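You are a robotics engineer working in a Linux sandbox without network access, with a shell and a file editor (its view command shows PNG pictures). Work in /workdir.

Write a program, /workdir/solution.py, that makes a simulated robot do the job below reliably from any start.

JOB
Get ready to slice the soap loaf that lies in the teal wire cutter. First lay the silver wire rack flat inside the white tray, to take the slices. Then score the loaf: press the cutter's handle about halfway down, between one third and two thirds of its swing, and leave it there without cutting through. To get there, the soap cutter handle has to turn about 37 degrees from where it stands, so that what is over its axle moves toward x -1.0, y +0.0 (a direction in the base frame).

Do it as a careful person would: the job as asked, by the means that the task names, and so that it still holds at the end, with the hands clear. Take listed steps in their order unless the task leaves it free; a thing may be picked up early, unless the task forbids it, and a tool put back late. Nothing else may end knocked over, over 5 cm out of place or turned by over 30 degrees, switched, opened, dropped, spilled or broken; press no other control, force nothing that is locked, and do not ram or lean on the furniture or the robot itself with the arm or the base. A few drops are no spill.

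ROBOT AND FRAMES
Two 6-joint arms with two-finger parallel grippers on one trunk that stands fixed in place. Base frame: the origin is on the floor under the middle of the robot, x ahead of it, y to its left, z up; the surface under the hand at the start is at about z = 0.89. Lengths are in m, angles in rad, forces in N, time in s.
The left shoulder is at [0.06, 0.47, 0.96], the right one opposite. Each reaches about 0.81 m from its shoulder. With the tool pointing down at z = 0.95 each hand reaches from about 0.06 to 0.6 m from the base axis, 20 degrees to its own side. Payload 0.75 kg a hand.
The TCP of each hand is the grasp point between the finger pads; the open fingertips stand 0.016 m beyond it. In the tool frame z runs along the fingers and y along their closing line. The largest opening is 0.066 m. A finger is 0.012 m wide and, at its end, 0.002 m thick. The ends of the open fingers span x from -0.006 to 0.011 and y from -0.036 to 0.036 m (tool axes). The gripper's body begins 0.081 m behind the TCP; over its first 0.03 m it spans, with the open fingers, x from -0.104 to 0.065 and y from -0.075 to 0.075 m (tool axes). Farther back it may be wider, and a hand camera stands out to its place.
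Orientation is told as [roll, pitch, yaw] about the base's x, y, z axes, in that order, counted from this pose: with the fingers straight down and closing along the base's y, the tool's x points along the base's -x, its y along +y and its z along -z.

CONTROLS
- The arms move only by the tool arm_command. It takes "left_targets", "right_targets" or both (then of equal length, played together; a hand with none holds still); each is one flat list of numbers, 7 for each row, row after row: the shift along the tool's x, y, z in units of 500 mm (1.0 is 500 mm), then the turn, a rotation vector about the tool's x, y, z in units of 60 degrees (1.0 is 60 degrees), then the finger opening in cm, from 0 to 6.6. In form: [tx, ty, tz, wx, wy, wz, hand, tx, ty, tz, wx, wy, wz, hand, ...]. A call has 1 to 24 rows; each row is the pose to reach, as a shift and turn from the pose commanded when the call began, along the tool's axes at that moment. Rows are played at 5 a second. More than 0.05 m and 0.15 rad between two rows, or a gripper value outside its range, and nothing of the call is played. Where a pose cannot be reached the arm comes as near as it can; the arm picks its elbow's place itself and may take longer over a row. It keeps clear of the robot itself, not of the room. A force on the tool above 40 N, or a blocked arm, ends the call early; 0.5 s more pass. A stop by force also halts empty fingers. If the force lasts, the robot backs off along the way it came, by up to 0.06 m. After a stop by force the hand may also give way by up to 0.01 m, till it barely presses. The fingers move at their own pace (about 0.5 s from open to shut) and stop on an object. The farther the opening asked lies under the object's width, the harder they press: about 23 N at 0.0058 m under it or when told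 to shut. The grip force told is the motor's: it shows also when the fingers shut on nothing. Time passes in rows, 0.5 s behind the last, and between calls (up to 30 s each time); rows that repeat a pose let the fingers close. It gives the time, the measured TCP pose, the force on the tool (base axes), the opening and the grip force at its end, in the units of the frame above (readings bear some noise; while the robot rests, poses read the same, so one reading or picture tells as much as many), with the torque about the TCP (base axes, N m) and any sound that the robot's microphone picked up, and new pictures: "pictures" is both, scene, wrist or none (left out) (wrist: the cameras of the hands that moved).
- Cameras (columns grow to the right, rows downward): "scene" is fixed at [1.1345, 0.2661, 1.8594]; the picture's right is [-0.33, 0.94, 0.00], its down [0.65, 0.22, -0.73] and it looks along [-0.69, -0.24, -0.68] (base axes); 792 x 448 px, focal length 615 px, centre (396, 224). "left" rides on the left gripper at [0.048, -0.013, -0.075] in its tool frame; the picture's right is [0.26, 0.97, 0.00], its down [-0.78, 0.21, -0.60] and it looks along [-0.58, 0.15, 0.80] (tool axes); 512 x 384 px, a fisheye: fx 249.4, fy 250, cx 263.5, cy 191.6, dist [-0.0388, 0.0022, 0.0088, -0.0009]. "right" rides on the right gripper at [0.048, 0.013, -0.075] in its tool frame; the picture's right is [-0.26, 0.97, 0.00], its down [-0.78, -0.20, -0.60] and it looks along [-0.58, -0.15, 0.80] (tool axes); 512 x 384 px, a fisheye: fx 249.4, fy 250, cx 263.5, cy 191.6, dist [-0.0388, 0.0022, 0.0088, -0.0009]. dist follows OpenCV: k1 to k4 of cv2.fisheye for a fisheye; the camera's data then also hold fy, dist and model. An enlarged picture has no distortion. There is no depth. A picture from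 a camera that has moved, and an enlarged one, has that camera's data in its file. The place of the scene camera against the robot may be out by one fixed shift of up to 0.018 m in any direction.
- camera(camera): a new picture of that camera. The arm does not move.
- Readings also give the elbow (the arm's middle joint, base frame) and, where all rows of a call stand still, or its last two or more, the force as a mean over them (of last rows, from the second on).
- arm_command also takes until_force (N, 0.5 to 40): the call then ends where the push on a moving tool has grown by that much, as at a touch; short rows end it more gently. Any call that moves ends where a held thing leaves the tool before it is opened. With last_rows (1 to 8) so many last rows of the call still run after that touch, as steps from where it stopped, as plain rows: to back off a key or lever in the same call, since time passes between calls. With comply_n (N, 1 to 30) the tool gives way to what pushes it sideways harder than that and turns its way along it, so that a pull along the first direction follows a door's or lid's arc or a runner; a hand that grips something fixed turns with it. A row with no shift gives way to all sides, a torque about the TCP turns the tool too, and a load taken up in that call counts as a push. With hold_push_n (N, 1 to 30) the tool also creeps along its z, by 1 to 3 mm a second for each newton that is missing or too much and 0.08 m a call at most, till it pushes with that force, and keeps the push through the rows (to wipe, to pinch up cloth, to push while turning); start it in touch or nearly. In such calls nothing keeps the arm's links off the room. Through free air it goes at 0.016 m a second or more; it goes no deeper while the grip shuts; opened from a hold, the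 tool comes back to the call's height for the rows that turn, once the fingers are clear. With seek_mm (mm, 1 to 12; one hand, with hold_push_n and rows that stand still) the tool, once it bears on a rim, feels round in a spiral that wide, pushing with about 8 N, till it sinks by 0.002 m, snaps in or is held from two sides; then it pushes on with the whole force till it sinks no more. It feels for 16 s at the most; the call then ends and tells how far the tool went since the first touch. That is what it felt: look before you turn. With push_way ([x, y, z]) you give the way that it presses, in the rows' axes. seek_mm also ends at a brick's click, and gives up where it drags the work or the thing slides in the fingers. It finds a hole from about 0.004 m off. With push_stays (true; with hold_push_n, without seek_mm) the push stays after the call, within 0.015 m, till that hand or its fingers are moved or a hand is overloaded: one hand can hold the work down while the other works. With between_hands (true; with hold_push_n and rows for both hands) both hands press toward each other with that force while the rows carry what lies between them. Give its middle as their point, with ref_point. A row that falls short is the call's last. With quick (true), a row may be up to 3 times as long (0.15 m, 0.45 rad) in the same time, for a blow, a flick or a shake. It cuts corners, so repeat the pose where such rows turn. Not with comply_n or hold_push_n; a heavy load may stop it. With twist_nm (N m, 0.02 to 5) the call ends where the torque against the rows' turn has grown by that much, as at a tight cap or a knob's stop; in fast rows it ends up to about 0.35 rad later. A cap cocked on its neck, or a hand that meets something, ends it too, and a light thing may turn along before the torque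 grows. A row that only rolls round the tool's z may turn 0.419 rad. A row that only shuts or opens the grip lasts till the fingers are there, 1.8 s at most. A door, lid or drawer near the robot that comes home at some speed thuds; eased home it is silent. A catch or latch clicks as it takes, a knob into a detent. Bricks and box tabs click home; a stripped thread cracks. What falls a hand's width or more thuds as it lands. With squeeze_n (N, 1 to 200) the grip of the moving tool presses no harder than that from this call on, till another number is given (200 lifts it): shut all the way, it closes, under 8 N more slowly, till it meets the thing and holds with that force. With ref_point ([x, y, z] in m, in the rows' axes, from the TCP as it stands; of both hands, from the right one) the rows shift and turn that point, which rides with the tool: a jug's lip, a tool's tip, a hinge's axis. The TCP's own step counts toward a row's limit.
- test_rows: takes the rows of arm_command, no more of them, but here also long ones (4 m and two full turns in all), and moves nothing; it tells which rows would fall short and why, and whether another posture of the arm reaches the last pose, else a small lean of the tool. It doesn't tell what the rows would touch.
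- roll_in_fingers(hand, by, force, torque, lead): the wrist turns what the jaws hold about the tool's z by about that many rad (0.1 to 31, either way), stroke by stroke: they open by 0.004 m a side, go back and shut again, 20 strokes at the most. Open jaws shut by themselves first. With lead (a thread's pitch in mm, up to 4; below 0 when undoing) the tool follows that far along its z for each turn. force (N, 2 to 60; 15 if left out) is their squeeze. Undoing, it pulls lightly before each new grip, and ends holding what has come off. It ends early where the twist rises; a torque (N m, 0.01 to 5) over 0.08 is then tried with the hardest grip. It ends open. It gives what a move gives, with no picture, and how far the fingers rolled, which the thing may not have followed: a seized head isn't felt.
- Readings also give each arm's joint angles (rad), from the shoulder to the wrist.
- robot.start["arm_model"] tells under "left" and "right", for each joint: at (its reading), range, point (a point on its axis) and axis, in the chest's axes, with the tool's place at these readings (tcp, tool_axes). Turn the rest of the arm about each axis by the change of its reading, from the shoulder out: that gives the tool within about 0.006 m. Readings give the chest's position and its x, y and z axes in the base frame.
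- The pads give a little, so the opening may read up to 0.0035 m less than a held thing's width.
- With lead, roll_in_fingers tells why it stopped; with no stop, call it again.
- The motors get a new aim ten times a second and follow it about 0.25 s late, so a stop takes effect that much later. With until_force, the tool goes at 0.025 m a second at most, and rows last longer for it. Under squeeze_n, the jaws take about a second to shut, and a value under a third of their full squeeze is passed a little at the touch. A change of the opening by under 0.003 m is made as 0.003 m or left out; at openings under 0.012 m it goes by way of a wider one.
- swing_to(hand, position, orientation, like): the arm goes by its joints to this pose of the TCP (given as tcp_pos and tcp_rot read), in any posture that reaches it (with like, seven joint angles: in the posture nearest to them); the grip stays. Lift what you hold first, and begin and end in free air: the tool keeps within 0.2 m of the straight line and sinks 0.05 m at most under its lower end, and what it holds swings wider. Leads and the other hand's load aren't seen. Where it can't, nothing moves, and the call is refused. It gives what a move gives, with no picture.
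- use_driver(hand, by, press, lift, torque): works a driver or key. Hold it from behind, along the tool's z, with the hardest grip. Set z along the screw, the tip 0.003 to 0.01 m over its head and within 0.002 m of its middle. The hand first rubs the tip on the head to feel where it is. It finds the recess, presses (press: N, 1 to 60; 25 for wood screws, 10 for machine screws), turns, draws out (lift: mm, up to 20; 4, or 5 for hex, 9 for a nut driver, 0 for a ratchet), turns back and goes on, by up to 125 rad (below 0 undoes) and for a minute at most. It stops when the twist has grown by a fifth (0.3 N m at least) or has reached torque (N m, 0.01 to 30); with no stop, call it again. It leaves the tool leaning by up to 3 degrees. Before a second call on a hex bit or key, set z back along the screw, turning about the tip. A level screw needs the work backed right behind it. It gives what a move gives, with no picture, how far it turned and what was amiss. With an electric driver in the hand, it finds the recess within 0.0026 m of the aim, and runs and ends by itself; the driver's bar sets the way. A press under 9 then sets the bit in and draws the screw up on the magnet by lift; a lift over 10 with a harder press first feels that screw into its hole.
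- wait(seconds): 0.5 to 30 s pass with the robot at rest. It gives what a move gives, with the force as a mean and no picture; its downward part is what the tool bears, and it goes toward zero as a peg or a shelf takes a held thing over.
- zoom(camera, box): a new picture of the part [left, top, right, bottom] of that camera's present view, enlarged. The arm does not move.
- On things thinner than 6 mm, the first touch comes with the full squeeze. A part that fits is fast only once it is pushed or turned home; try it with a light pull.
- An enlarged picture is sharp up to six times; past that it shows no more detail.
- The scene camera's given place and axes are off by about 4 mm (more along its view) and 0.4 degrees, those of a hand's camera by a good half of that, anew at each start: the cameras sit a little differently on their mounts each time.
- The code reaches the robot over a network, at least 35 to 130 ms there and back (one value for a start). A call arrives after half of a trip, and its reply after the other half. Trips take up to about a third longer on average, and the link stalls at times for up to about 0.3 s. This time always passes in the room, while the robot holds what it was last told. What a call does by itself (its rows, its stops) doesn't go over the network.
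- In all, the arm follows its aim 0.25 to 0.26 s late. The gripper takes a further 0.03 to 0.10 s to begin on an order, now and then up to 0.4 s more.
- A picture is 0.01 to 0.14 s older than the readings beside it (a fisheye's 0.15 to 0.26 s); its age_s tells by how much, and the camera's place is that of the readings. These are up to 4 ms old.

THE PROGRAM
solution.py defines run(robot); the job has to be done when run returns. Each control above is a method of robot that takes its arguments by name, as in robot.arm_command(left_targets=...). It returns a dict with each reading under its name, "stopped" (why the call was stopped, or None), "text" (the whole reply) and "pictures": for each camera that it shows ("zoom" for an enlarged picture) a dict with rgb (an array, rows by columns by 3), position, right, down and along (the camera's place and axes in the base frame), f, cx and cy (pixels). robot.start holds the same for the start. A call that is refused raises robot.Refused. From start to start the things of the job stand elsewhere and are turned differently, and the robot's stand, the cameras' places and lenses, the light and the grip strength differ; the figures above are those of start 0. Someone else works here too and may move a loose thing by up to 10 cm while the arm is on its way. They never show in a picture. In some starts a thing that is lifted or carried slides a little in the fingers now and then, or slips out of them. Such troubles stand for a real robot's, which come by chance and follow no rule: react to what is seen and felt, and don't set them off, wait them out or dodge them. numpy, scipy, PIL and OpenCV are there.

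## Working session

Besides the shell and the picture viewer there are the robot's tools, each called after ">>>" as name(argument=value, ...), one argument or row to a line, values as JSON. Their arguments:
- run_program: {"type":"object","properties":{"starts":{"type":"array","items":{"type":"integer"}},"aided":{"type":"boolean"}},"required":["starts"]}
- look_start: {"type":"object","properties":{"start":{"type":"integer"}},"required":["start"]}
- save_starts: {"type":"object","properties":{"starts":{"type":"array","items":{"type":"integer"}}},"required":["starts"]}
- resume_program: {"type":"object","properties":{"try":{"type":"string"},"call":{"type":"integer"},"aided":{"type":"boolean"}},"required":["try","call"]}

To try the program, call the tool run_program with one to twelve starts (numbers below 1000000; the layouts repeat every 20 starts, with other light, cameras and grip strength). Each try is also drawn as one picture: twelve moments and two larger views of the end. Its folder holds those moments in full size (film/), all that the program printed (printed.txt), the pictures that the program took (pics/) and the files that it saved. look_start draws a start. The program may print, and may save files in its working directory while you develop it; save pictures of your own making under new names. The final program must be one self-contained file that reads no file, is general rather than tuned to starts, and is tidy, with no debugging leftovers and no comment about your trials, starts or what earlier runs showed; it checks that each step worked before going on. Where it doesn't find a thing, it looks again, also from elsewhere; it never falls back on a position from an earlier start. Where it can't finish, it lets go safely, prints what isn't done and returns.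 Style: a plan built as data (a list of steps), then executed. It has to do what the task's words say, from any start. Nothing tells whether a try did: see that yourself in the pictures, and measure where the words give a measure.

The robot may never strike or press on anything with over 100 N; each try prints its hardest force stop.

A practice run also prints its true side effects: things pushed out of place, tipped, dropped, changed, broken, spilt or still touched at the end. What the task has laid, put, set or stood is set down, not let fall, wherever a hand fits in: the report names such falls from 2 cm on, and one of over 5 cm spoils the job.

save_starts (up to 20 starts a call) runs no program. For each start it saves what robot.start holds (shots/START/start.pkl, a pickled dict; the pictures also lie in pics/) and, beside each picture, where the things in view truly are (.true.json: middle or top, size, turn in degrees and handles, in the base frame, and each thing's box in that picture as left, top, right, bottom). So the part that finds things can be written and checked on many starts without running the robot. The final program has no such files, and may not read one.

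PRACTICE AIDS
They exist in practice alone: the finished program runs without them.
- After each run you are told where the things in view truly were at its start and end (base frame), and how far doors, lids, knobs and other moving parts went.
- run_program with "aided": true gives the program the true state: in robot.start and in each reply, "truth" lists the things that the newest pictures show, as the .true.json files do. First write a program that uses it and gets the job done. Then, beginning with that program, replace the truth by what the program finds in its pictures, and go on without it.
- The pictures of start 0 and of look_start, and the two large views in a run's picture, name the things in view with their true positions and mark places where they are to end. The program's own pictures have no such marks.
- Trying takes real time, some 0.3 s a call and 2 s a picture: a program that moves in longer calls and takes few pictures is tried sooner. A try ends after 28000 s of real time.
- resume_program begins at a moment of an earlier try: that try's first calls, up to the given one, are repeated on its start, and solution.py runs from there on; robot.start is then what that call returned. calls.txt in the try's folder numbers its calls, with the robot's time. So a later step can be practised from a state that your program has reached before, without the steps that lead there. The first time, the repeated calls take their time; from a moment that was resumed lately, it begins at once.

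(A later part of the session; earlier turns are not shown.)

>>> run_program(
  starts=[2,3,4,6,7,8],
)

```text
start 2: the program ran to its end; ended at 164 s after 94 calls; force stops 0; side effects: none; picture: runs/011_start2/film.png
truly, at the start (base frame, m): wire drying rack middle [0.676, -0.294, 0.901], turned -82.0 degrees; white drying tray top [0.39, -0.3, 0.894], turned 90.0 degrees; soap cutter handle middle [0.636, 0.1, 1.049], turned to 74.0 degrees (shut 0.0, open 74.0); alcohol spray bottle trigger middle [0.38, -0.609, 1.07], turned to -0.0 degrees (shut 0.0, open 20.0); soap loaf middle [0.442, 0.504, 0.939], turned -166.0 degrees; alcohol spray bottle middle [0.38, -0.64, 1.002], turned -90.0 degrees; soap loaf middle [0.471, 0.411, 0.939], turned -166.0 degrees; drying tray middle [0.39, -0.3, 0.901], turned 90.0 degrees; tenth wire peg middle [0.559, 0.22, 1.138], turned to -0.0 degrees (shut 0.0, open 360.0); scrap tub middle [0.4, 0.74, 0.93], turned 93.0 degrees; eighth wire peg middle [0.559, 0.163, 1.138], turned to -0.0 degrees (shut 0.0, open 360.0); seventh wire peg middle [0.559, 0.134, 1.138], turned to -0.0 degrees (shut 0.0, open 360.0)
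truly, at the end (base frame, m): wire drying rack middle [0.389, -0.301, 0.905], turned -92.0 degrees; white drying tray top [0.384, -0.301, 0.894], turned 91.0 degrees; soap cutter handle middle [0.559, 0.1, 1.048], turned to 37.9 degrees (shut 0.0, open 74.0); alcohol spray bottle trigger middle [0.38, -0.609, 1.07], turned to -0.0 degrees (shut 0.0, open 20.0); alcohol spray bottle middle [0.38, -0.64, 1.002], turned -90.0 degrees; soap loaf middle [0.442, 0.504, 0.939], turned -166.0 degrees; tenth wire peg middle [0.445, 0.22, 1.074], turned to -0.0 degrees (shut 0.0, open 360.0); soap loaf middle [0.471, 0.411, 0.939], turned -166.0 degrees; ninth wire peg middle [0.445, 0.191, 1.074], turned to 0.0 degrees (shut 0.0, open 360.0); drying tray middle [0.384, -0.301, 0.901], turned 91.0 degrees; eighth wire peg middle [0.445, 0.163, 1.074], turned to -0.0 degrees (shut 0.0, open 360.0); seventh wire peg middle [0.445, 0.134, 1.074], turned to -0.0 degrees (shut 0.0, open 360.0); scrap tub middle [0.4, 0.74, 0.93], turned 93.0 degrees; sixth wire peg middle [0.445, 0.106, 1.074], turned to 0.0 degrees (shut 0.0, open 360.0)
truly, parts that move: soap cutter handle turns from 0 (shut) to 74 (open) degrees: 74 at the start, 37.8 to 74.6 on the way, 37.9 at the end; alcohol spray bottle trigger turns from 0 (shut) to 20 (open) degrees: -0 at the start, -0 to -0 on the way, -0 at the end; tenth wire peg turns from 0 (shut) to 360 (open) degrees: -0 at the start, -0 to -0 on the way, -0 at the end; eighth wire peg turns from 0 (shut) to 360 (open) degrees: -0 at the start, -0 to -0 on the way, -0 at the end; seventh wire peg turns from 0 (shut) to 360 (open) degrees: -0 at the start, -0 to -0 on the way, -0 at the end; first wire peg turns from 0 (shut) to 360 (open) degrees: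 0 at the start, 0 to 0 on the way, 0 at the end; second wire peg turns from 0 (shut) to 360 (open) degrees: -0 at the start, -0 to -0 on the way, -0 at the end; third wire peg turns from 0 (shut) to 360 (open) degrees: -0 at the start, -0 to -0 on the way, -0 at the end
Done: lay the wire rack flat inside the tray
Done: press the cutter's handle halfway down

start 3: the program ran to its end; ended at 107 s after 64 calls; force stops 0; side effects: none; picture: runs/011_start3/film.png
truly, at the start (base frame, m): wire drying rack middle [0.635, -0.175, 0.901], turned 84.0 degrees; white drying tray top [0.376, -0.272, 0.894], turned -94.0 degrees; soap cutter handle middle [0.636, 0.2, 1.049], turned to 74.0 degrees (shut 0.0, open 74.0); alcohol spray bottle trigger middle [0.38, -0.509, 1.07], turned to -0.0 degrees (shut 0.0, open 20.0); alcohol spray bottle middle [0.38, -0.54, 1.002], turned -90.0 degrees; soap loaf middle [0.471, 0.511, 0.939], turned -166.0 degrees; eleventh wire peg middle [0.559, 0.348, 1.138], turned to -0.0 degrees (shut 0.0, open 360.0); soap loaf middle [0.442, 0.604, 0.939], turned -166.0 degrees; tenth wire peg middle [0.559, 0.32, 1.138], turned to -0.0 degrees (shut 0.0, open 360.0); drying tray middle [0.376, -0.272, 0.901], turned -94.0 degrees; seventh wire peg middle [0.559, 0.234, 1.138], turned to -0.0 degrees (shut 0.0, open 360.0); sixth wire peg middle [0.559, 0.205, 1.138], turned to 0.0 degrees (shut 0.0, open 360.0); fifth wire peg middle [0.559, 0.177, 1.138], turned to 0.0 degrees (shut 0.0, open 360.0); soap loaf middle [0.519, 0.203, 0.954], turned 90.0 degrees; fourth wire peg middle [0.559, 0.148, 1.138], turned to -0.0 degrees (shut 0.0, open 360.0); wire soap cutter middle [0.474, 0.2, 0.922], turned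 90.0 degrees
truly, at the end (base frame, m): wire drying rack middle [0.376, -0.28, 0.905], turned 91.0 degrees; white drying tray top [0.376, -0.272, 0.894], turned -94.0 degrees; soap cutter handle middle [0.561, 0.2, 1.048], turned to 38.8 degrees (shut 0.0, open 74.0); alcohol spray bottle trigger middle [0.38, -0.509, 1.07], turned to -0.0 degrees (shut 0.0, open 20.0); alcohol spray bottle middle [0.38, -0.54, 1.002], turned -90.0 degrees; tenth wire peg middle [0.447, 0.32, 1.077], turned to -0.0 degrees (shut 0.0, open 360.0); ninth wire peg middle [0.447, 0.291, 1.077], turned to 0.0 degrees (shut 0.0, open 360.0); eighth wire peg middle [0.447, 0.263, 1.077], turned to -0.0 degrees (shut 0.0, open 360.0); seventh wire peg middle [0.447, 0.234, 1.077], turned to -0.0 degrees (shut 0.0, open 360.0); soap loaf middle [0.471, 0.511, 0.939], turned -166.0 degrees; soap loaf middle [0.442, 0.604, 0.939], turned -166.0 degrees; sixth wire peg middle [0.447, 0.206, 1.077], turned to 0.0 degrees (shut 0.0, open 360.0); drying tray middle [0.376, -0.272, 0.901], turned -94.0 degrees; fourth wire peg middle [0.447, 0.148, 1.077], turned to -0.0 degrees (shut 0.0, open 360.0); third wire peg middle [0.447, 0.12, 1.077], turned to -0.0 degrees (shut 0.0, open 360.0); soap loaf middle [0.518, 0.203, 0.954], turned 90.0 degrees
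truly, parts that move: soap cutter handle turns from 0 (shut) to 74 (open) degrees: 74 at the start, 38.6 to 75 on the way, 38.8 at the end; alcohol spray bottle trigger turns from 0 (shut) to 20 (open) degrees: -0 at the start, -0 to -0 on the way, -0 at the end; eleventh wire peg turns from 0 (shut) to 360 (open) degrees: -0 at the start, -0 to -0 on the way, -0 at the end; tenth wire peg turns from 0 (shut) to 360 (open) degrees: -0 at the start, -0 to -0 on the way, -0 at the end; seventh wire peg turns from 0 (shut) to 360 (open) degrees: -0 at the start, -0 to -0 on the way, -0 at the end; sixth wire peg turns from 0 (shut) to 360 (open) degrees: 0 at the start, 0 to 0 on the way, 0 at the end; fifth wire peg turns from 0 (shut) to 360 (open) degrees: 0 at the start, 0 to 0 on the way, 0 at the end; fourth wire peg turns from 0 (shut) to 360 (open) degrees: -0 at the start, -0 to -0 on the way, -0 at the end
Done: lay the wire rack flat inside the tray
Done: press the cutter's handle halfway down

start 4: the program ran to its end; ended at 142 s after 77 calls; force stops 0; side effects: none; picture: runs/011_start4/film.png
truly, at the start (base frame, m): wire drying rack middle [0.669, -0.308, 0.901], turned 84.0 degrees; white drying tray top [0.4, -0.337, 0.894], turned -108.0 degrees; soap cutter handle middle [0.636, 0.1, 1.049], turned to 74.0 degrees (shut 0.0, open 74.0); soap loaf middle [0.442, 0.504, 0.939], turned -166.0 degrees; alcohol spray bottle middle [0.38, -0.64, 1.002], turned -90.0 degrees; soap loaf middle [0.471, 0.411, 0.939], turned -166.0 degrees; drying tray middle [0.4, -0.337, 0.901], turned -108.0 degrees; scrap tub middle [0.4, 0.74, 0.93], turned 93.0 degrees; ninth wire peg middle [0.559, 0.191, 1.138], turned to 0.0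 degrees (shut 0.0, open 360.0); sixth wire peg middle [0.559, 0.105, 1.138], turned to 0.0 degrees (shut 0.0, open 360.0)
truly, at the end (base frame, m): wire drying rack middle [0.403, -0.342, 0.905], turned 76.0 degrees; white drying tray top [0.4, -0.337, 0.894], turned -108.0 degrees; soap cutter handle middle [0.559, 0.1, 1.048], turned to 38.0 degrees (shut 0.0, open 74.0); alcohol spray bottle trigger middle [0.38, -0.609, 1.07], turned to -0.0 degrees (shut 0.0, open 20.0); alcohol spray bottle middle [0.38, -0.64, 1.002], turned -90.0 degrees; soap loaf middle [0.442, 0.504, 0.939], turned -166.0 degrees; tenth wire peg middle [0.445, 0.22, 1.075], turned to -0.0 degrees (shut 0.0, open 360.0); soap loaf middle [0.471, 0.411, 0.939], turned -166.0 degrees; ninth wire peg middle [0.445, 0.191, 1.075], turned to 0.0 degrees (shut 0.0, open 360.0); drying tray middle [0.4, -0.337, 0.901], turned -108.0 degrees; eighth wire peg middle [0.445, 0.163, 1.075], turned to -0.0 degrees (shut 0.0, open 360.0); scrap tub middle [0.4, 0.74, 0.93], turned 93.0 degrees
truly, parts that move: soap cutter handle turns from 0 (shut) to 74 (open) degrees: 74 at the start, 37.8 to 74.4 on the way, 38 at the end; ninth wire peg turns from 0 (shut) to 360 (open) degrees: 0 at the start, 0 to 0 on the way, 0 at the end; sixth wire peg turns from 0 (shut) to 360 (open) degrees: 0 at the start, 0 to 0 on the way, 0 at the end; alcohol spray bottle trigger turns from 0 (shut) to 20 (open) degrees: -0 at the start, -0 to -0 on the way, -0 at the end; kitchen scale tare button slides from 0 (shut) to 2 (open) mm: -0 at the start, -0 to -0 on the way, -0 at the end; first wire peg turns from 0 (shut) to 360 (open) degrees: 0 at the start, 0 to 0 on the way, 0 at the end; tenth wire peg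 turns from 0 (shut) to 360 (open) degrees: -0 at the start, -0 to -0 on the way, -0 at the end; eleventh wire peg turns from 0 (shut) to 360 (open) degrees: -0 at the start, -0 to -0 on the way, -0 at the end
Trouble: the right arm was stopped: stopped in row 5 (right hand): the held thing left the tool; the commanded pose is now the measured one
Trouble: the wire is sliding out of the fingers
Done: lay the wire rack flat inside the tray
Done: press the cutter's handle halfway down

start 6: the program ran to its end; ended at 104 s after 60 calls; force stops 0; side effects: none; picture: runs/011_start6/film.png
truly, at the start (base frame, m): wire drying rack middle [0.661, -0.229, 0.901], turned -23.0 degrees; white drying tray top [0.383, -0.183, 0.894], turned 92.0 degrees; soap cutter handle middle [0.636, 0.25, 1.049], turned to 74.0 degrees (shut 0.0, open 74.0); alcohol spray bottle trigger middle [0.38, -0.459, 1.07], turned to -0.0 degrees (shut 0.0, open 20.0); alcohol spray bottle middle [0.38, -0.49, 1.002], turned -90.0 degrees; eleventh wire peg middle [0.559, 0.398, 1.138], turned to -0.0 degrees (shut 0.0, open 360.0); tenth wire peg middle [0.559, 0.37, 1.138], turned to -0.0 degrees (shut 0.0, open 360.0); ninth wire peg middle [0.559, 0.341, 1.138], turned to 0.0 degrees (shut 0.0, open 360.0); soap loaf middle [0.471, 0.561, 0.939], turned -166.0 degrees; eighth wire peg middle [0.559, 0.313, 1.138], turned to -0.0 degrees (shut 0.0, open 360.0); soap loaf middle [0.442, 0.654, 0.939], turned -166.0 degrees; seventh wire peg middle [0.559, 0.284, 1.138], turned to -0.0 degrees (shut 0.0, open 360.0); sixth wire peg middle [0.559, 0.255, 1.138], turned to 0.0 degrees (shut 0.0, open 360.0); soap loaf middle [0.519, 0.253, 0.954], turned 90.0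 degrees; fourth wire peg middle [0.559, 0.198, 1.138], turned to -0.0 degrees (shut 0.0, open 360.0); wire soap cutter middle [0.474, 0.25, 0.922], turned 90.0 degrees
truly, at the end (base frame, m): wire drying rack middle [0.406, -0.186, 0.905], turned -90.0 degrees; white drying tray top [0.383, -0.183, 0.894], turned 92.0 degrees; soap cutter handle middle [0.559, 0.25, 1.048], turned to 38.0 degrees (shut 0.0, open 74.0); alcohol spray bottle trigger middle [0.38, -0.459, 1.07], turned to -0.0 degrees (shut 0.0, open 20.0); tenth wire peg middle [0.445, 0.37, 1.074], turned to -0.0 degrees (shut 0.0, open 360.0); ninth wire peg middle [0.445, 0.341, 1.074], turned to 0.0 degrees (shut 0.0, open 360.0); alcohol spray bottle middle [0.38, -0.49, 1.002], turned -90.0 degrees; eighth wire peg middle [0.445, 0.313, 1.074], turned to -0.0 degrees (shut 0.0, open 360.0); seventh wire peg middle [0.445, 0.284, 1.074], turned to -0.0 degrees (shut 0.0, open 360.0); sixth wire peg middle [0.445, 0.256, 1.074], turned to 0.0 degrees (shut 0.0, open 360.0); soap loaf middle [0.471, 0.561, 0.939], turned -166.0 degrees; fourth wire peg middle [0.445, 0.198, 1.074], turned to -0.0 degrees (shut 0.0, open 360.0); soap loaf middle [0.442, 0.654, 0.939], turned -166.0 degrees; third wire peg middle [0.445, 0.17, 1.074], turned to -0.0 degrees (shut 0.0, open 360.0); second wire peg middle [0.445, 0.141, 1.074], turned to -0.0 degrees (shut 0.0, open 360.0); soap loaf middle [0.518, 0.253, 0.954], turned 90.0 degrees
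truly, parts that move: soap cutter handle turns from 0 (shut) to 74 (open) degrees: 74 at the start, 37.7 to 74.3 on the way, 38 at the end; alcohol spray bottle trigger turns from 0 (shut) to 20 (open) degrees: -0 at the start, -0 to -0 on the way, -0 at the end; eleventh wire peg turns from 0 (shut) to 360 (open) degrees: -0 at the start, -0 to -0 on the way, -0 at the end; tenth wire peg turns from 0 (shut) to 360 (open) degrees: -0 at the start, -0 to -0 on the way, -0 at the end; ninth wire peg turns from 0 (shut) to 360 (open) degrees: 0 at the start, 0 to 0 on the way, 0 at the end; eighth wire peg turns from 0 (shut) to 360 (open) degrees: -0 at the start, -0 to -0 on the way, -0 at the end; seventh wire peg turns from 0 (shut) to 360 (open) degrees: -0 at the start, -0 to -0 on the way, -0 at the end; sixth wire peg turns from 0 (shut) to 360 (open) degrees: 0 at the start, 0 to 0 on the way, 0 at the end
Done: lay the wire rack flat inside the tray
Done: press the cutter's handle halfway down

start 7: the program ran to its end; ended at 159 s after 95 calls; force stops 0; side effects: none; picture: runs/011_start7/film.png
truly, at the start (base frame, m): wire drying rack middle [0.652, -0.292, 0.901], turned 101.0 degrees; white drying tray top [0.422, -0.295, 0.894], turned 88.0 degrees; soap cutter handle middle [0.636, 0.1, 1.049], turned to 74.0 degrees (shut 0.0, open 74.0); alcohol spray bottle trigger middle [0.38, -0.609, 1.07], turned to -0.0 degrees (shut 0.0, open 20.0); soap loaf middle [0.442, 0.504, 0.939], turned -166.0 degrees; alcohol spray bottle middle [0.38, -0.64, 1.002], turned -90.0 degrees; soap loaf middle [0.471, 0.411, 0.939], turned -166.0 degrees; drying tray middle [0.422, -0.295, 0.901], turned 88.0 degrees; scrap tub middle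 [0.4, 0.74, 0.93], turned 93.0 degrees
truly, at the end (base frame, m): wire drying rack middle [0.421, -0.295, 0.905], turned 89.0 degrees; white drying tray top [0.422, -0.295, 0.894], turned 88.0 degrees; soap cutter handle middle [0.561, 0.1, 1.048], turned to 38.8 degrees (shut 0.0, open 74.0); alcohol spray bottle trigger middle [0.38, -0.609, 1.07], turned to -0.0 degrees (shut 0.0, open 20.0); alcohol spray bottle middle [0.38, -0.64, 1.002], turned -90.0 degrees; eleventh wire peg middle [0.447, 0.248, 1.077], turned to -0.0 degrees (shut 0.0, open 360.0); soap loaf middle [0.442, 0.504, 0.939], turned -166.0 degrees; tenth wire peg middle [0.447, 0.22, 1.077], turned to -0.0 degrees (shut 0.0, open 360.0); soap loaf middle [0.471, 0.411, 0.939], turned -166.0 degrees; ninth wire peg middle [0.447, 0.191, 1.077], turned to 0.0 degrees (shut 0.0, open 360.0); eighth wire peg middle [0.447, 0.163, 1.077], turned to -0.0 degrees (shut 0.0, open 360.0); drying tray middle [0.422, -0.295, 0.901], turned 88.0 degrees; seventh wire peg middle [0.447, 0.134, 1.077], turned to -0.0 degrees (shut 0.0, open 360.0); scrap tub middle [0.4, 0.74, 0.93], turned 93.0 degrees; sixth wire peg middle [0.447, 0.106, 1.077], turned to 0.0 degrees (shut 0.0, open 360.0); fifth wire peg middle [0.447, 0.077, 1.077], turned to 0.0 degrees (shut 0.0, open 360.0)
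truly, parts that move: soap cutter handle turns from 0 (shut) to 74 (open) degrees: 74 at the start, 38.7 to 74.3 on the way, 38.8 at the end; alcohol spray bottle trigger turns from 0 (shut) to 20 (open) degrees: -0 at the start, -0 to -0 on the way, -0 at the end; first wire peg turns from 0 (shut) to 360 (open) degrees: 0 at the start, 0 to 0 on the way, 0 at the end; second wire peg turns from 0 (shut) to 360 (open) degrees: -0 at the start, -0 to -0 on the way, -0 at the end; third wire peg turns from 0 (shut) to 360 (open) degrees: -0 at the start, -0 to -0 on the way, -0 at the end; fourth wire peg turns from 0 (shut) to 360 (open) degrees: -0 at the start, -0 to -0 on the way, -0 at the end; kitchen scale tare button slides from 0 (shut) to 2 (open) mm: -0 at the start, -0 to -0 on the way, -0 at the end; seventh wire peg turns from 0 (shut) to 360 (open) degrees: -0 at the start, -0 to -0 on the way, -0 at the end
Done: lay the wire rack flat inside the tray
Done: press the cutter's handle halfway down

start 8: the program ran to its end; ended at 146 s after 82 calls; force stops 1, the hardest at 40 N; side effects: none; picture: runs/011_start8/film.png
truly, at the start (base frame, m): wire drying rack middle [0.654, -0.24, 0.901], turned -126.0 degrees; white drying tray top [0.39, -0.25, 0.894], turned 90.0 degrees; soap cutter handle middle [0.636, 0.15, 1.049], turned to 74.0 degrees (shut 0.0, open 74.0); alcohol spray bottle trigger middle [0.38, -0.559, 1.07], turned to -0.0 degrees (shut 0.0, open 20.0); alcohol spray bottle middle [0.38, -0.59, 1.002], turned -90.0 degrees; soap loaf middle [0.442, 0.554, 0.939], turned -166.0 degrees; soap loaf middle [0.471, 0.461, 0.939], turned -166.0 degrees; drying tray middle [0.39, -0.25, 0.901], turned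 90.0 degrees; scrap tub middle [0.4, 0.79, 0.93], turned 93.0 degrees; soap loaf middle [0.519, 0.153, 0.954], turned 90.0 degrees
truly, at the end (base frame, m): wire drying rack middle [0.391, -0.245, 0.905], turned -90.0 degrees; white drying tray top [0.39, -0.25, 0.894], turned 90.0 degrees; soap cutter handle middle [0.559, 0.15, 1.048], turned to 38.0 degrees (shut 0.0, open 74.0); alcohol spray bottle trigger middle [0.38, -0.559, 1.07], turned to -0.0 degrees (shut 0.0, open 20.0); alcohol spray bottle middle [0.38, -0.59, 1.002], turned -90.0 degrees; tenth wire peg middle [0.445, 0.27, 1.075], turned to -0.0 degrees (shut 0.0, open 360.0); ninth wire peg middle [0.445, 0.241, 1.075], turned to 0.0 degrees (shut 0.0, open 360.0); soap loaf middle [0.442, 0.554, 0.939], turned -166.0 degrees; soap loaf middle [0.471, 0.461, 0.939], turned -166.0 degrees; eighth wire peg middle [0.445, 0.213, 1.075], turned to -0.0 degrees (shut 0.0, open 360.0); seventh wire peg middle [0.445, 0.184, 1.075], turned to -0.0 degrees (shut 0.0, open 360.0); drying tray middle [0.39, -0.25, 0.901], turned 90.0 degrees; fourth wire peg middle [0.445, 0.098, 1.075], turned to -0.0 degrees (shut 0.0, open 360.0); scrap tub middle [0.4, 0.79, 0.93], turned 93.0 degrees; third wire peg middle [0.445, 0.07, 1.075], turned to -0.0 degrees (shut 0.0, open 360.0)
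truly, parts that move: soap cutter handle turns from 0 (shut) to 74 (open) degrees: 74 at the start, 37.4 to 74.8 on the way, 38 at the end; alcohol spray bottle trigger turns from 0 (shut) to 20 (open) degrees: -0 at the start, -0 to -0 on the way, -0 at the end; first wire peg turns from 0 (shut) to 360 (open) degrees: 0 at the start, 0 to 0 on the way, 0 at the end; second wire peg turns from 0 (shut) to 360 (open) degrees: -0 at the start, -0 to -0 on the way, -0 at the end; kitchen scale tare button slides from 0 (shut) to 2 (open) mm: -0 at the start, -0 to -0 on the way, -0 at the end; third wire peg turns from 0 (shut) to 360 (open) degrees: -0 at the start, -0 to -0 on the way, -0 at the end; sixth wire peg turns from 0 (shut) to 360 (open) degrees: 0 at the start, 0 to 0 on the way, 0 at the end; fourth wire peg turns from 0 (shut) to 360 (open) degrees: -0 at the start, -0 to -0 on the way, -0 at the end
Trouble: the right arm was stopped: stopped in row 4 (right hand): the held thing left the tool; the commanded pose is now the measured one
Done: lay the wire rack flat inside the tray
Done: press the cutter's handle halfway down
```

```bash
cd /workdir && python summ.py 011 | head -300
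```

```text
011_start2 rim0.239 
   [False,-1,0,-3,9,-1] n=5 w=0.0022 bite=9.1 off[10,-2,-3] z: h2 h0 rim0.146 
   [True,-1,0,0,3,-1] n=6 w=0.0015 bite=5.5 off[10,-5,0] z: 36 38 37 38 h33 h4 h0 rim-0.034 
   H 0.58 0.62 0.46 74.6/0.0172 37.7/0.0136 end  38.7 (0.73, 0.88)
011_start3 rim0.197 
   [True,1,0,18,15,1] n=4 w=0.0016 bite=6.6 off[-2,7,3] z: 37 32 34 33 35 h33 h3 h1 h1 rim-0.028 
   H 0.5 0.63 0.54 74.1/0.0169 37.7/0.0129 end  38.8 (0.79, 0.94)
011_start4 rim0.209 
   [True,1,0,18,15,-1] n=3 w=0.0018 bite=6.5 off[2,-9,4] z: !!the right arm was stopped: stopped in row 5 (right hand): the held  rim0.168 
   [True,1,0,6,6,-1] n=3 w=0.0016 bite=6.4 off[1,-4,1] z: 32 36 29 35 !!the wire is sliding out of the fingers h33 h5 h1 rim-0.032 
   H 0.54 0.66 0.44 73.7/0.0159 37.0/0.0109 end  38.2 (0.8, 0.93)
011_start6 rim0.29 
   [True,-1,0,24,12,1] n=3 w=0.0017 bite=8.7 h32 h2 h2 h2 h1 rim-0.032 
   H 0.55 0.66 0.52 73.8/0.0172 37.3/0.0128 end  37.8 (0.58, 0.76)
011_start7 rim0.193 
   [False,1,0,0,3,-1] n=3 w=0.0022 bite=7.3 off[-11,6,-3] z: h3 h4 h5 h5 h4 rim0.135 
   [True,1,0,0,6,-1] n=3 w=0.0014 bite=7.7 off[-11,7,-1] z: 35 36 38 38 36 h31 h4 h1 h1 rim-0.038 
   H 0.49 0.64 0.49 73.5/0.0176 38.6/0.013 end  37.2 (0.53, 0.83)
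011_start8 rim0.265 
   [True,-1,0,-21,6,-1] n=3 w=0.0014 bite=10.9 off[-8,7,1] z: !!the right arm was stopped: stopped in row 4 (right hand): the held  rim0.264 
   [True,-1,0,-21,6,-1] n=3 w=0.0014 bite=10.8 off[-8,7,1] z: 45 F40 38 39 39 39 h33 h4 h0 rim-0.034 
   H 0.55 0.65 None 74.5/0.017 36.7/0.0127 end  38.5 (0.73, 0.91)
```

```bash
cd /workdir && wc -l p*.py && cat p2_arm.py p8_run.py p9_dev.py build.sh
```

```text
  507 p1_vision.py
  134 p2_arm.py
  485 p3_rack.py
   47 p8_run.py
   11 p9_dev.py
 1184 total


# ---------------------------------------------------------------- the arms

class Trouble(Exception):
    """A step did not work out."""


HAND_DOWN = np.diag([-1.0, 1.0, -1.0])
SHOULDERS = {"left": np.array([0.06, 0.47, 0.96]), "right": np.array([0.06, -0.47, 0.96])}
UPPER_ARM, FOREARM, HAND = 0.306, 0.300, 0.2
BODY_CORNERS = np.array([[x, side * y, -0.081] for side in (-1, 1)
                         for x, y in [(-0.104, 0.025), (-0.035, 0.075), (0.035, 0.075), (0.065, 0.03)]])


class Arm:
    """One arm with its commanded pose (aim), its readings and its camera."""

    def __init__(self, robot, hand):
        self.robot, self.hand, self.reading = robot, hand, robot.start
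        self.shoulder = SHOULDERS[hand]
        self.aim = self.pose
        self.park = self.pose.shifted(0.035 * UP)
        self.grip = min(MAX_OPEN, self.width)
        view = View(robot.start["pictures"][hand])
        self.tool_for_camera = view.pose.inverse() @ true_tool(view, self.pose, self.width)

    @property
    def pose(self):
        angles = self.reading[self.hand + "_tcp_rot"]
        return Pose(self.reading[self.hand + "_tcp_pos"], Rotation.from_euler("xyz", angles).as_matrix() @ HAND_DOWN)

    @property
    def width(self):
        return self.reading[self.hand + "_grip_width"]

    @property
    def sag(self):
        """How far the tool is under its aim."""
        return self.aim.p[2] - self.pose.p[2]

    def stretch(self, pose):
        return np.linalg.norm(pose.p - HAND * pose.R[:, 2] - self.shoulder)

    def wrist_angles(self, pose):
        """Forearm roll, wrist bend and hand roll at this pose, elbow up."""
        wrist = pose.p - HAND * pose.R[:, 2] - self.shoulder
        d = np.linalg.norm(wrist)
        side = unit(np.cross(UP, wrist))
        droop = np.arccos(min(1, (FOREARM ** 2 + d ** 2 - UPPER_ARM ** 2) / (2 * FOREARM * d)))
        forearm = turn(droop * side) @ wrist / d
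        _, y, z = pose.R.T
        hinge = np.cross(forearm, z)
        return (np.arctan2(z @ side, z @ np.cross(side, forearm)), np.arccos(np.clip(forearm @ z, -1, 1)),
                np.arctan2(np.cross(hinge, y) @ z, hinge @ y))

    def reaches(self, pose, limit):
        if not 0.15 < self.stretch(pose) < limit:
            return False
        roll, bend, twist = self.wrist_angles(pose)
        return abs(roll) < 2.6 and 0.2 < bend < 2.15 and abs(twist) < 2.7

    def drawn_in(self, pose, limit):
        """This pose, brought toward the shoulder till the wrist is no farther from it than limit."""
        wrist = pose.p - HAND * pose.R[:, 2] - self.shoulder
        excess = np.linalg.norm(wrist[:2]) - np.sqrt(max(limit ** 2 - wrist[2] ** 2, 0.01))
        return pose.shifted(-max(excess, 0) * unit(wrist * [1, 1, 0]))

    def route(self, goals, step, hold=0):
        """Rows that lead from the aim straight through these goals, and rest there."""
        poses, at = [], self.aim
        for goal in goals:
            way = at.to(goal)
            n = int(np.ceil(max(np.linalg.norm(way[:3]) / step, np.linalg.norm(way[3:]) / min(0.13, 5 * step), 1)))
            poses += [self.drawn_in(at.nudged(way * k / n), 0.602) for k in range(1, n + 1)]
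            at = goal
        return poses + poses[-1:] * hold

    def play(self, poses, grip=None, **options):
        """Run through these poses. Gives the reason of a stop, or None."""
        self.grip = self.grip if grip is None else float(np.clip(grip, 0, MAX_OPEN))
        for first in range(0, len(poses), 24):
            part, rows = poses[first:first + 24], []
            for pose in part:
                step = self.aim.to(pose)
                rows += [*self.aim.R.T @ step[:3] / 0.5, *self.aim.R.T @ step[3:] / (np.pi / 3), round(100 * self.grip, 3)]
            try:
                self.reading = self.robot.arm_command(**{self.hand + "_targets": [float(v) for v in rows]}, **options)
            except self.robot.Refused as refusal:
                return f"refused ({refusal})"
            self.aim, stopped = part[-1], self.reading["stopped"]
            off = self.aim.to(self.pose)
            note_move(self, off, stopped)
            if not stopped and (np.linalg.norm(off[:3]) > 0.05 or np.linalg.norm(off[3:]) > 0.25):
                stopped = "it fell short"
            if stopped:
                self.aim = self.pose
                return stopped
        return None

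    def go(self, *goals, grip=None, step=0.03, hold=3):
        """Move through these goals; a stop on the way is trouble.

        In a stretched arm the joints' friction alone can read as the force limit, so there it goes on once, slowly.
        """
        poses = self.route(goals, step, hold)
        stopped = self.play(poses, grip)
        if stopped and "force" in stopped and self.stretch(self.pose) > 0.52:
            nearest = int(np.argmin([np.linalg.norm(pose.p - self.pose.p) for pose in poses]))
            stopped = self.play(self.route(poses[nearest:], step / 2))
        if stopped:
            raise Trouble(f"the {self.hand} arm was stopped: {stopped}")

    def shift(self, by, **options):
        self.go(self.aim.shifted(by), **options)

    def withdraw(self, *goals, grip=None, step=0.03):
        """Move away through these goals; after a stop, take them up again one by one."""
        if self.play(self.route(goals, step, 1), grip):
            for goal in goals:
                if self.play(self.route([goal], step / 2, 1)):
                    return

        for _ in range(2):
            if not self.play([self.aim] * 4, opening):
                return

    def look(self):
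        """A picture from the hand, and the tool's pose as that picture has it."""
        view = View(self.robot.camera(camera=self.hand)["pictures"][self.hand])
        tool = view.pose @ self.tool_for_camera
        hide_fingers(view, tool, self.width)
        return view, tool


# ---------------------------------------------------------------- the plan

Stage = namedtuple("Stage", "goal look is_done steps let_go attempts")

PLAN = [
    Stage(goal="lay the wire rack flat inside the tray",
          look=Job.survey,
          is_done=Job.rack_lies_in_tray,
          steps=[Job.reach_over_rack, Job.enter_rack, Job.pinch_rack, Job.match_frames, Job.move_rack],
          let_go=Job.leave_rack,
          attempts=8),
    Stage(goal="press the cutter's handle halfway down",
          look=Job.find_cutter,
          is_done=Job.handle_is_halfway,
          steps=[Job.reach_handle, Job.grip_handle, Job.press_handle],
          let_go=Job.leave_handle,
          attempts=4),
]


def carry_out(job, stage):
    """Look, act and let go, till a look shows that the stage is done or its attempts are used up."""
    for attempts_left in range(stage.attempts, -1, -1):
        try:
            stage.look(job)
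            if stage.is_done(job):
                return True
            for step in stage.steps if attempts_left else []:
                note("==", step.__name__)
                step(job)
        except (Trouble, job.robot.Refused) as trouble:
            note("TROUBLE", trouble)
            print(f"Trouble: {trouble}")
        finally:
            stage.let_go(job)
    return False


def run(robot):
    job = Job(robot)
    for index, stage in enumerate(PLAN):
        if not carry_out(job, stage):
            print("Not done: " + "; ".join(later.goal for later in PLAN[index:]))
            return
        print(f"Done: {stage.goal}")


np.set_printoptions(suppress=True, linewidth=200, legacy="1.25")
LOG = open("log.txt", "w")
def note(*a):
    print(*a, file=LOG, flush=True)
def show(p):
    return f"[{p.p[0]:.4f} {p.p[1]:.4f} {p.p[2]:.4f} rpy {np.degrees(Rotation.from_matrix(p.R).as_euler('ZYX')[::-1]).round(1)}]"
def note_move(self, off, stopped):
    extra = [l for l in self.reading["text"].split("\n") if (":" not in l or "short" in l or "sound" in l or "heard" in l) and l != stopped]
    note(f"  {self.hand[0]} t={self.reading['time_s']} aim {self.aim.p.round(3)} off {(off[:3] * 1000).round()} {np.degrees(off[3:]).round()} d={self.stretch(self.aim):.3f} F={np.round(self.reading[self.hand + '_contact_force'])} w={self.width}", stopped or "", *extra)
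cd /workdir; cat p1_vision.py p2_arm.py p3_rack.py p8_run.py p9_dev.py > solution.py
```

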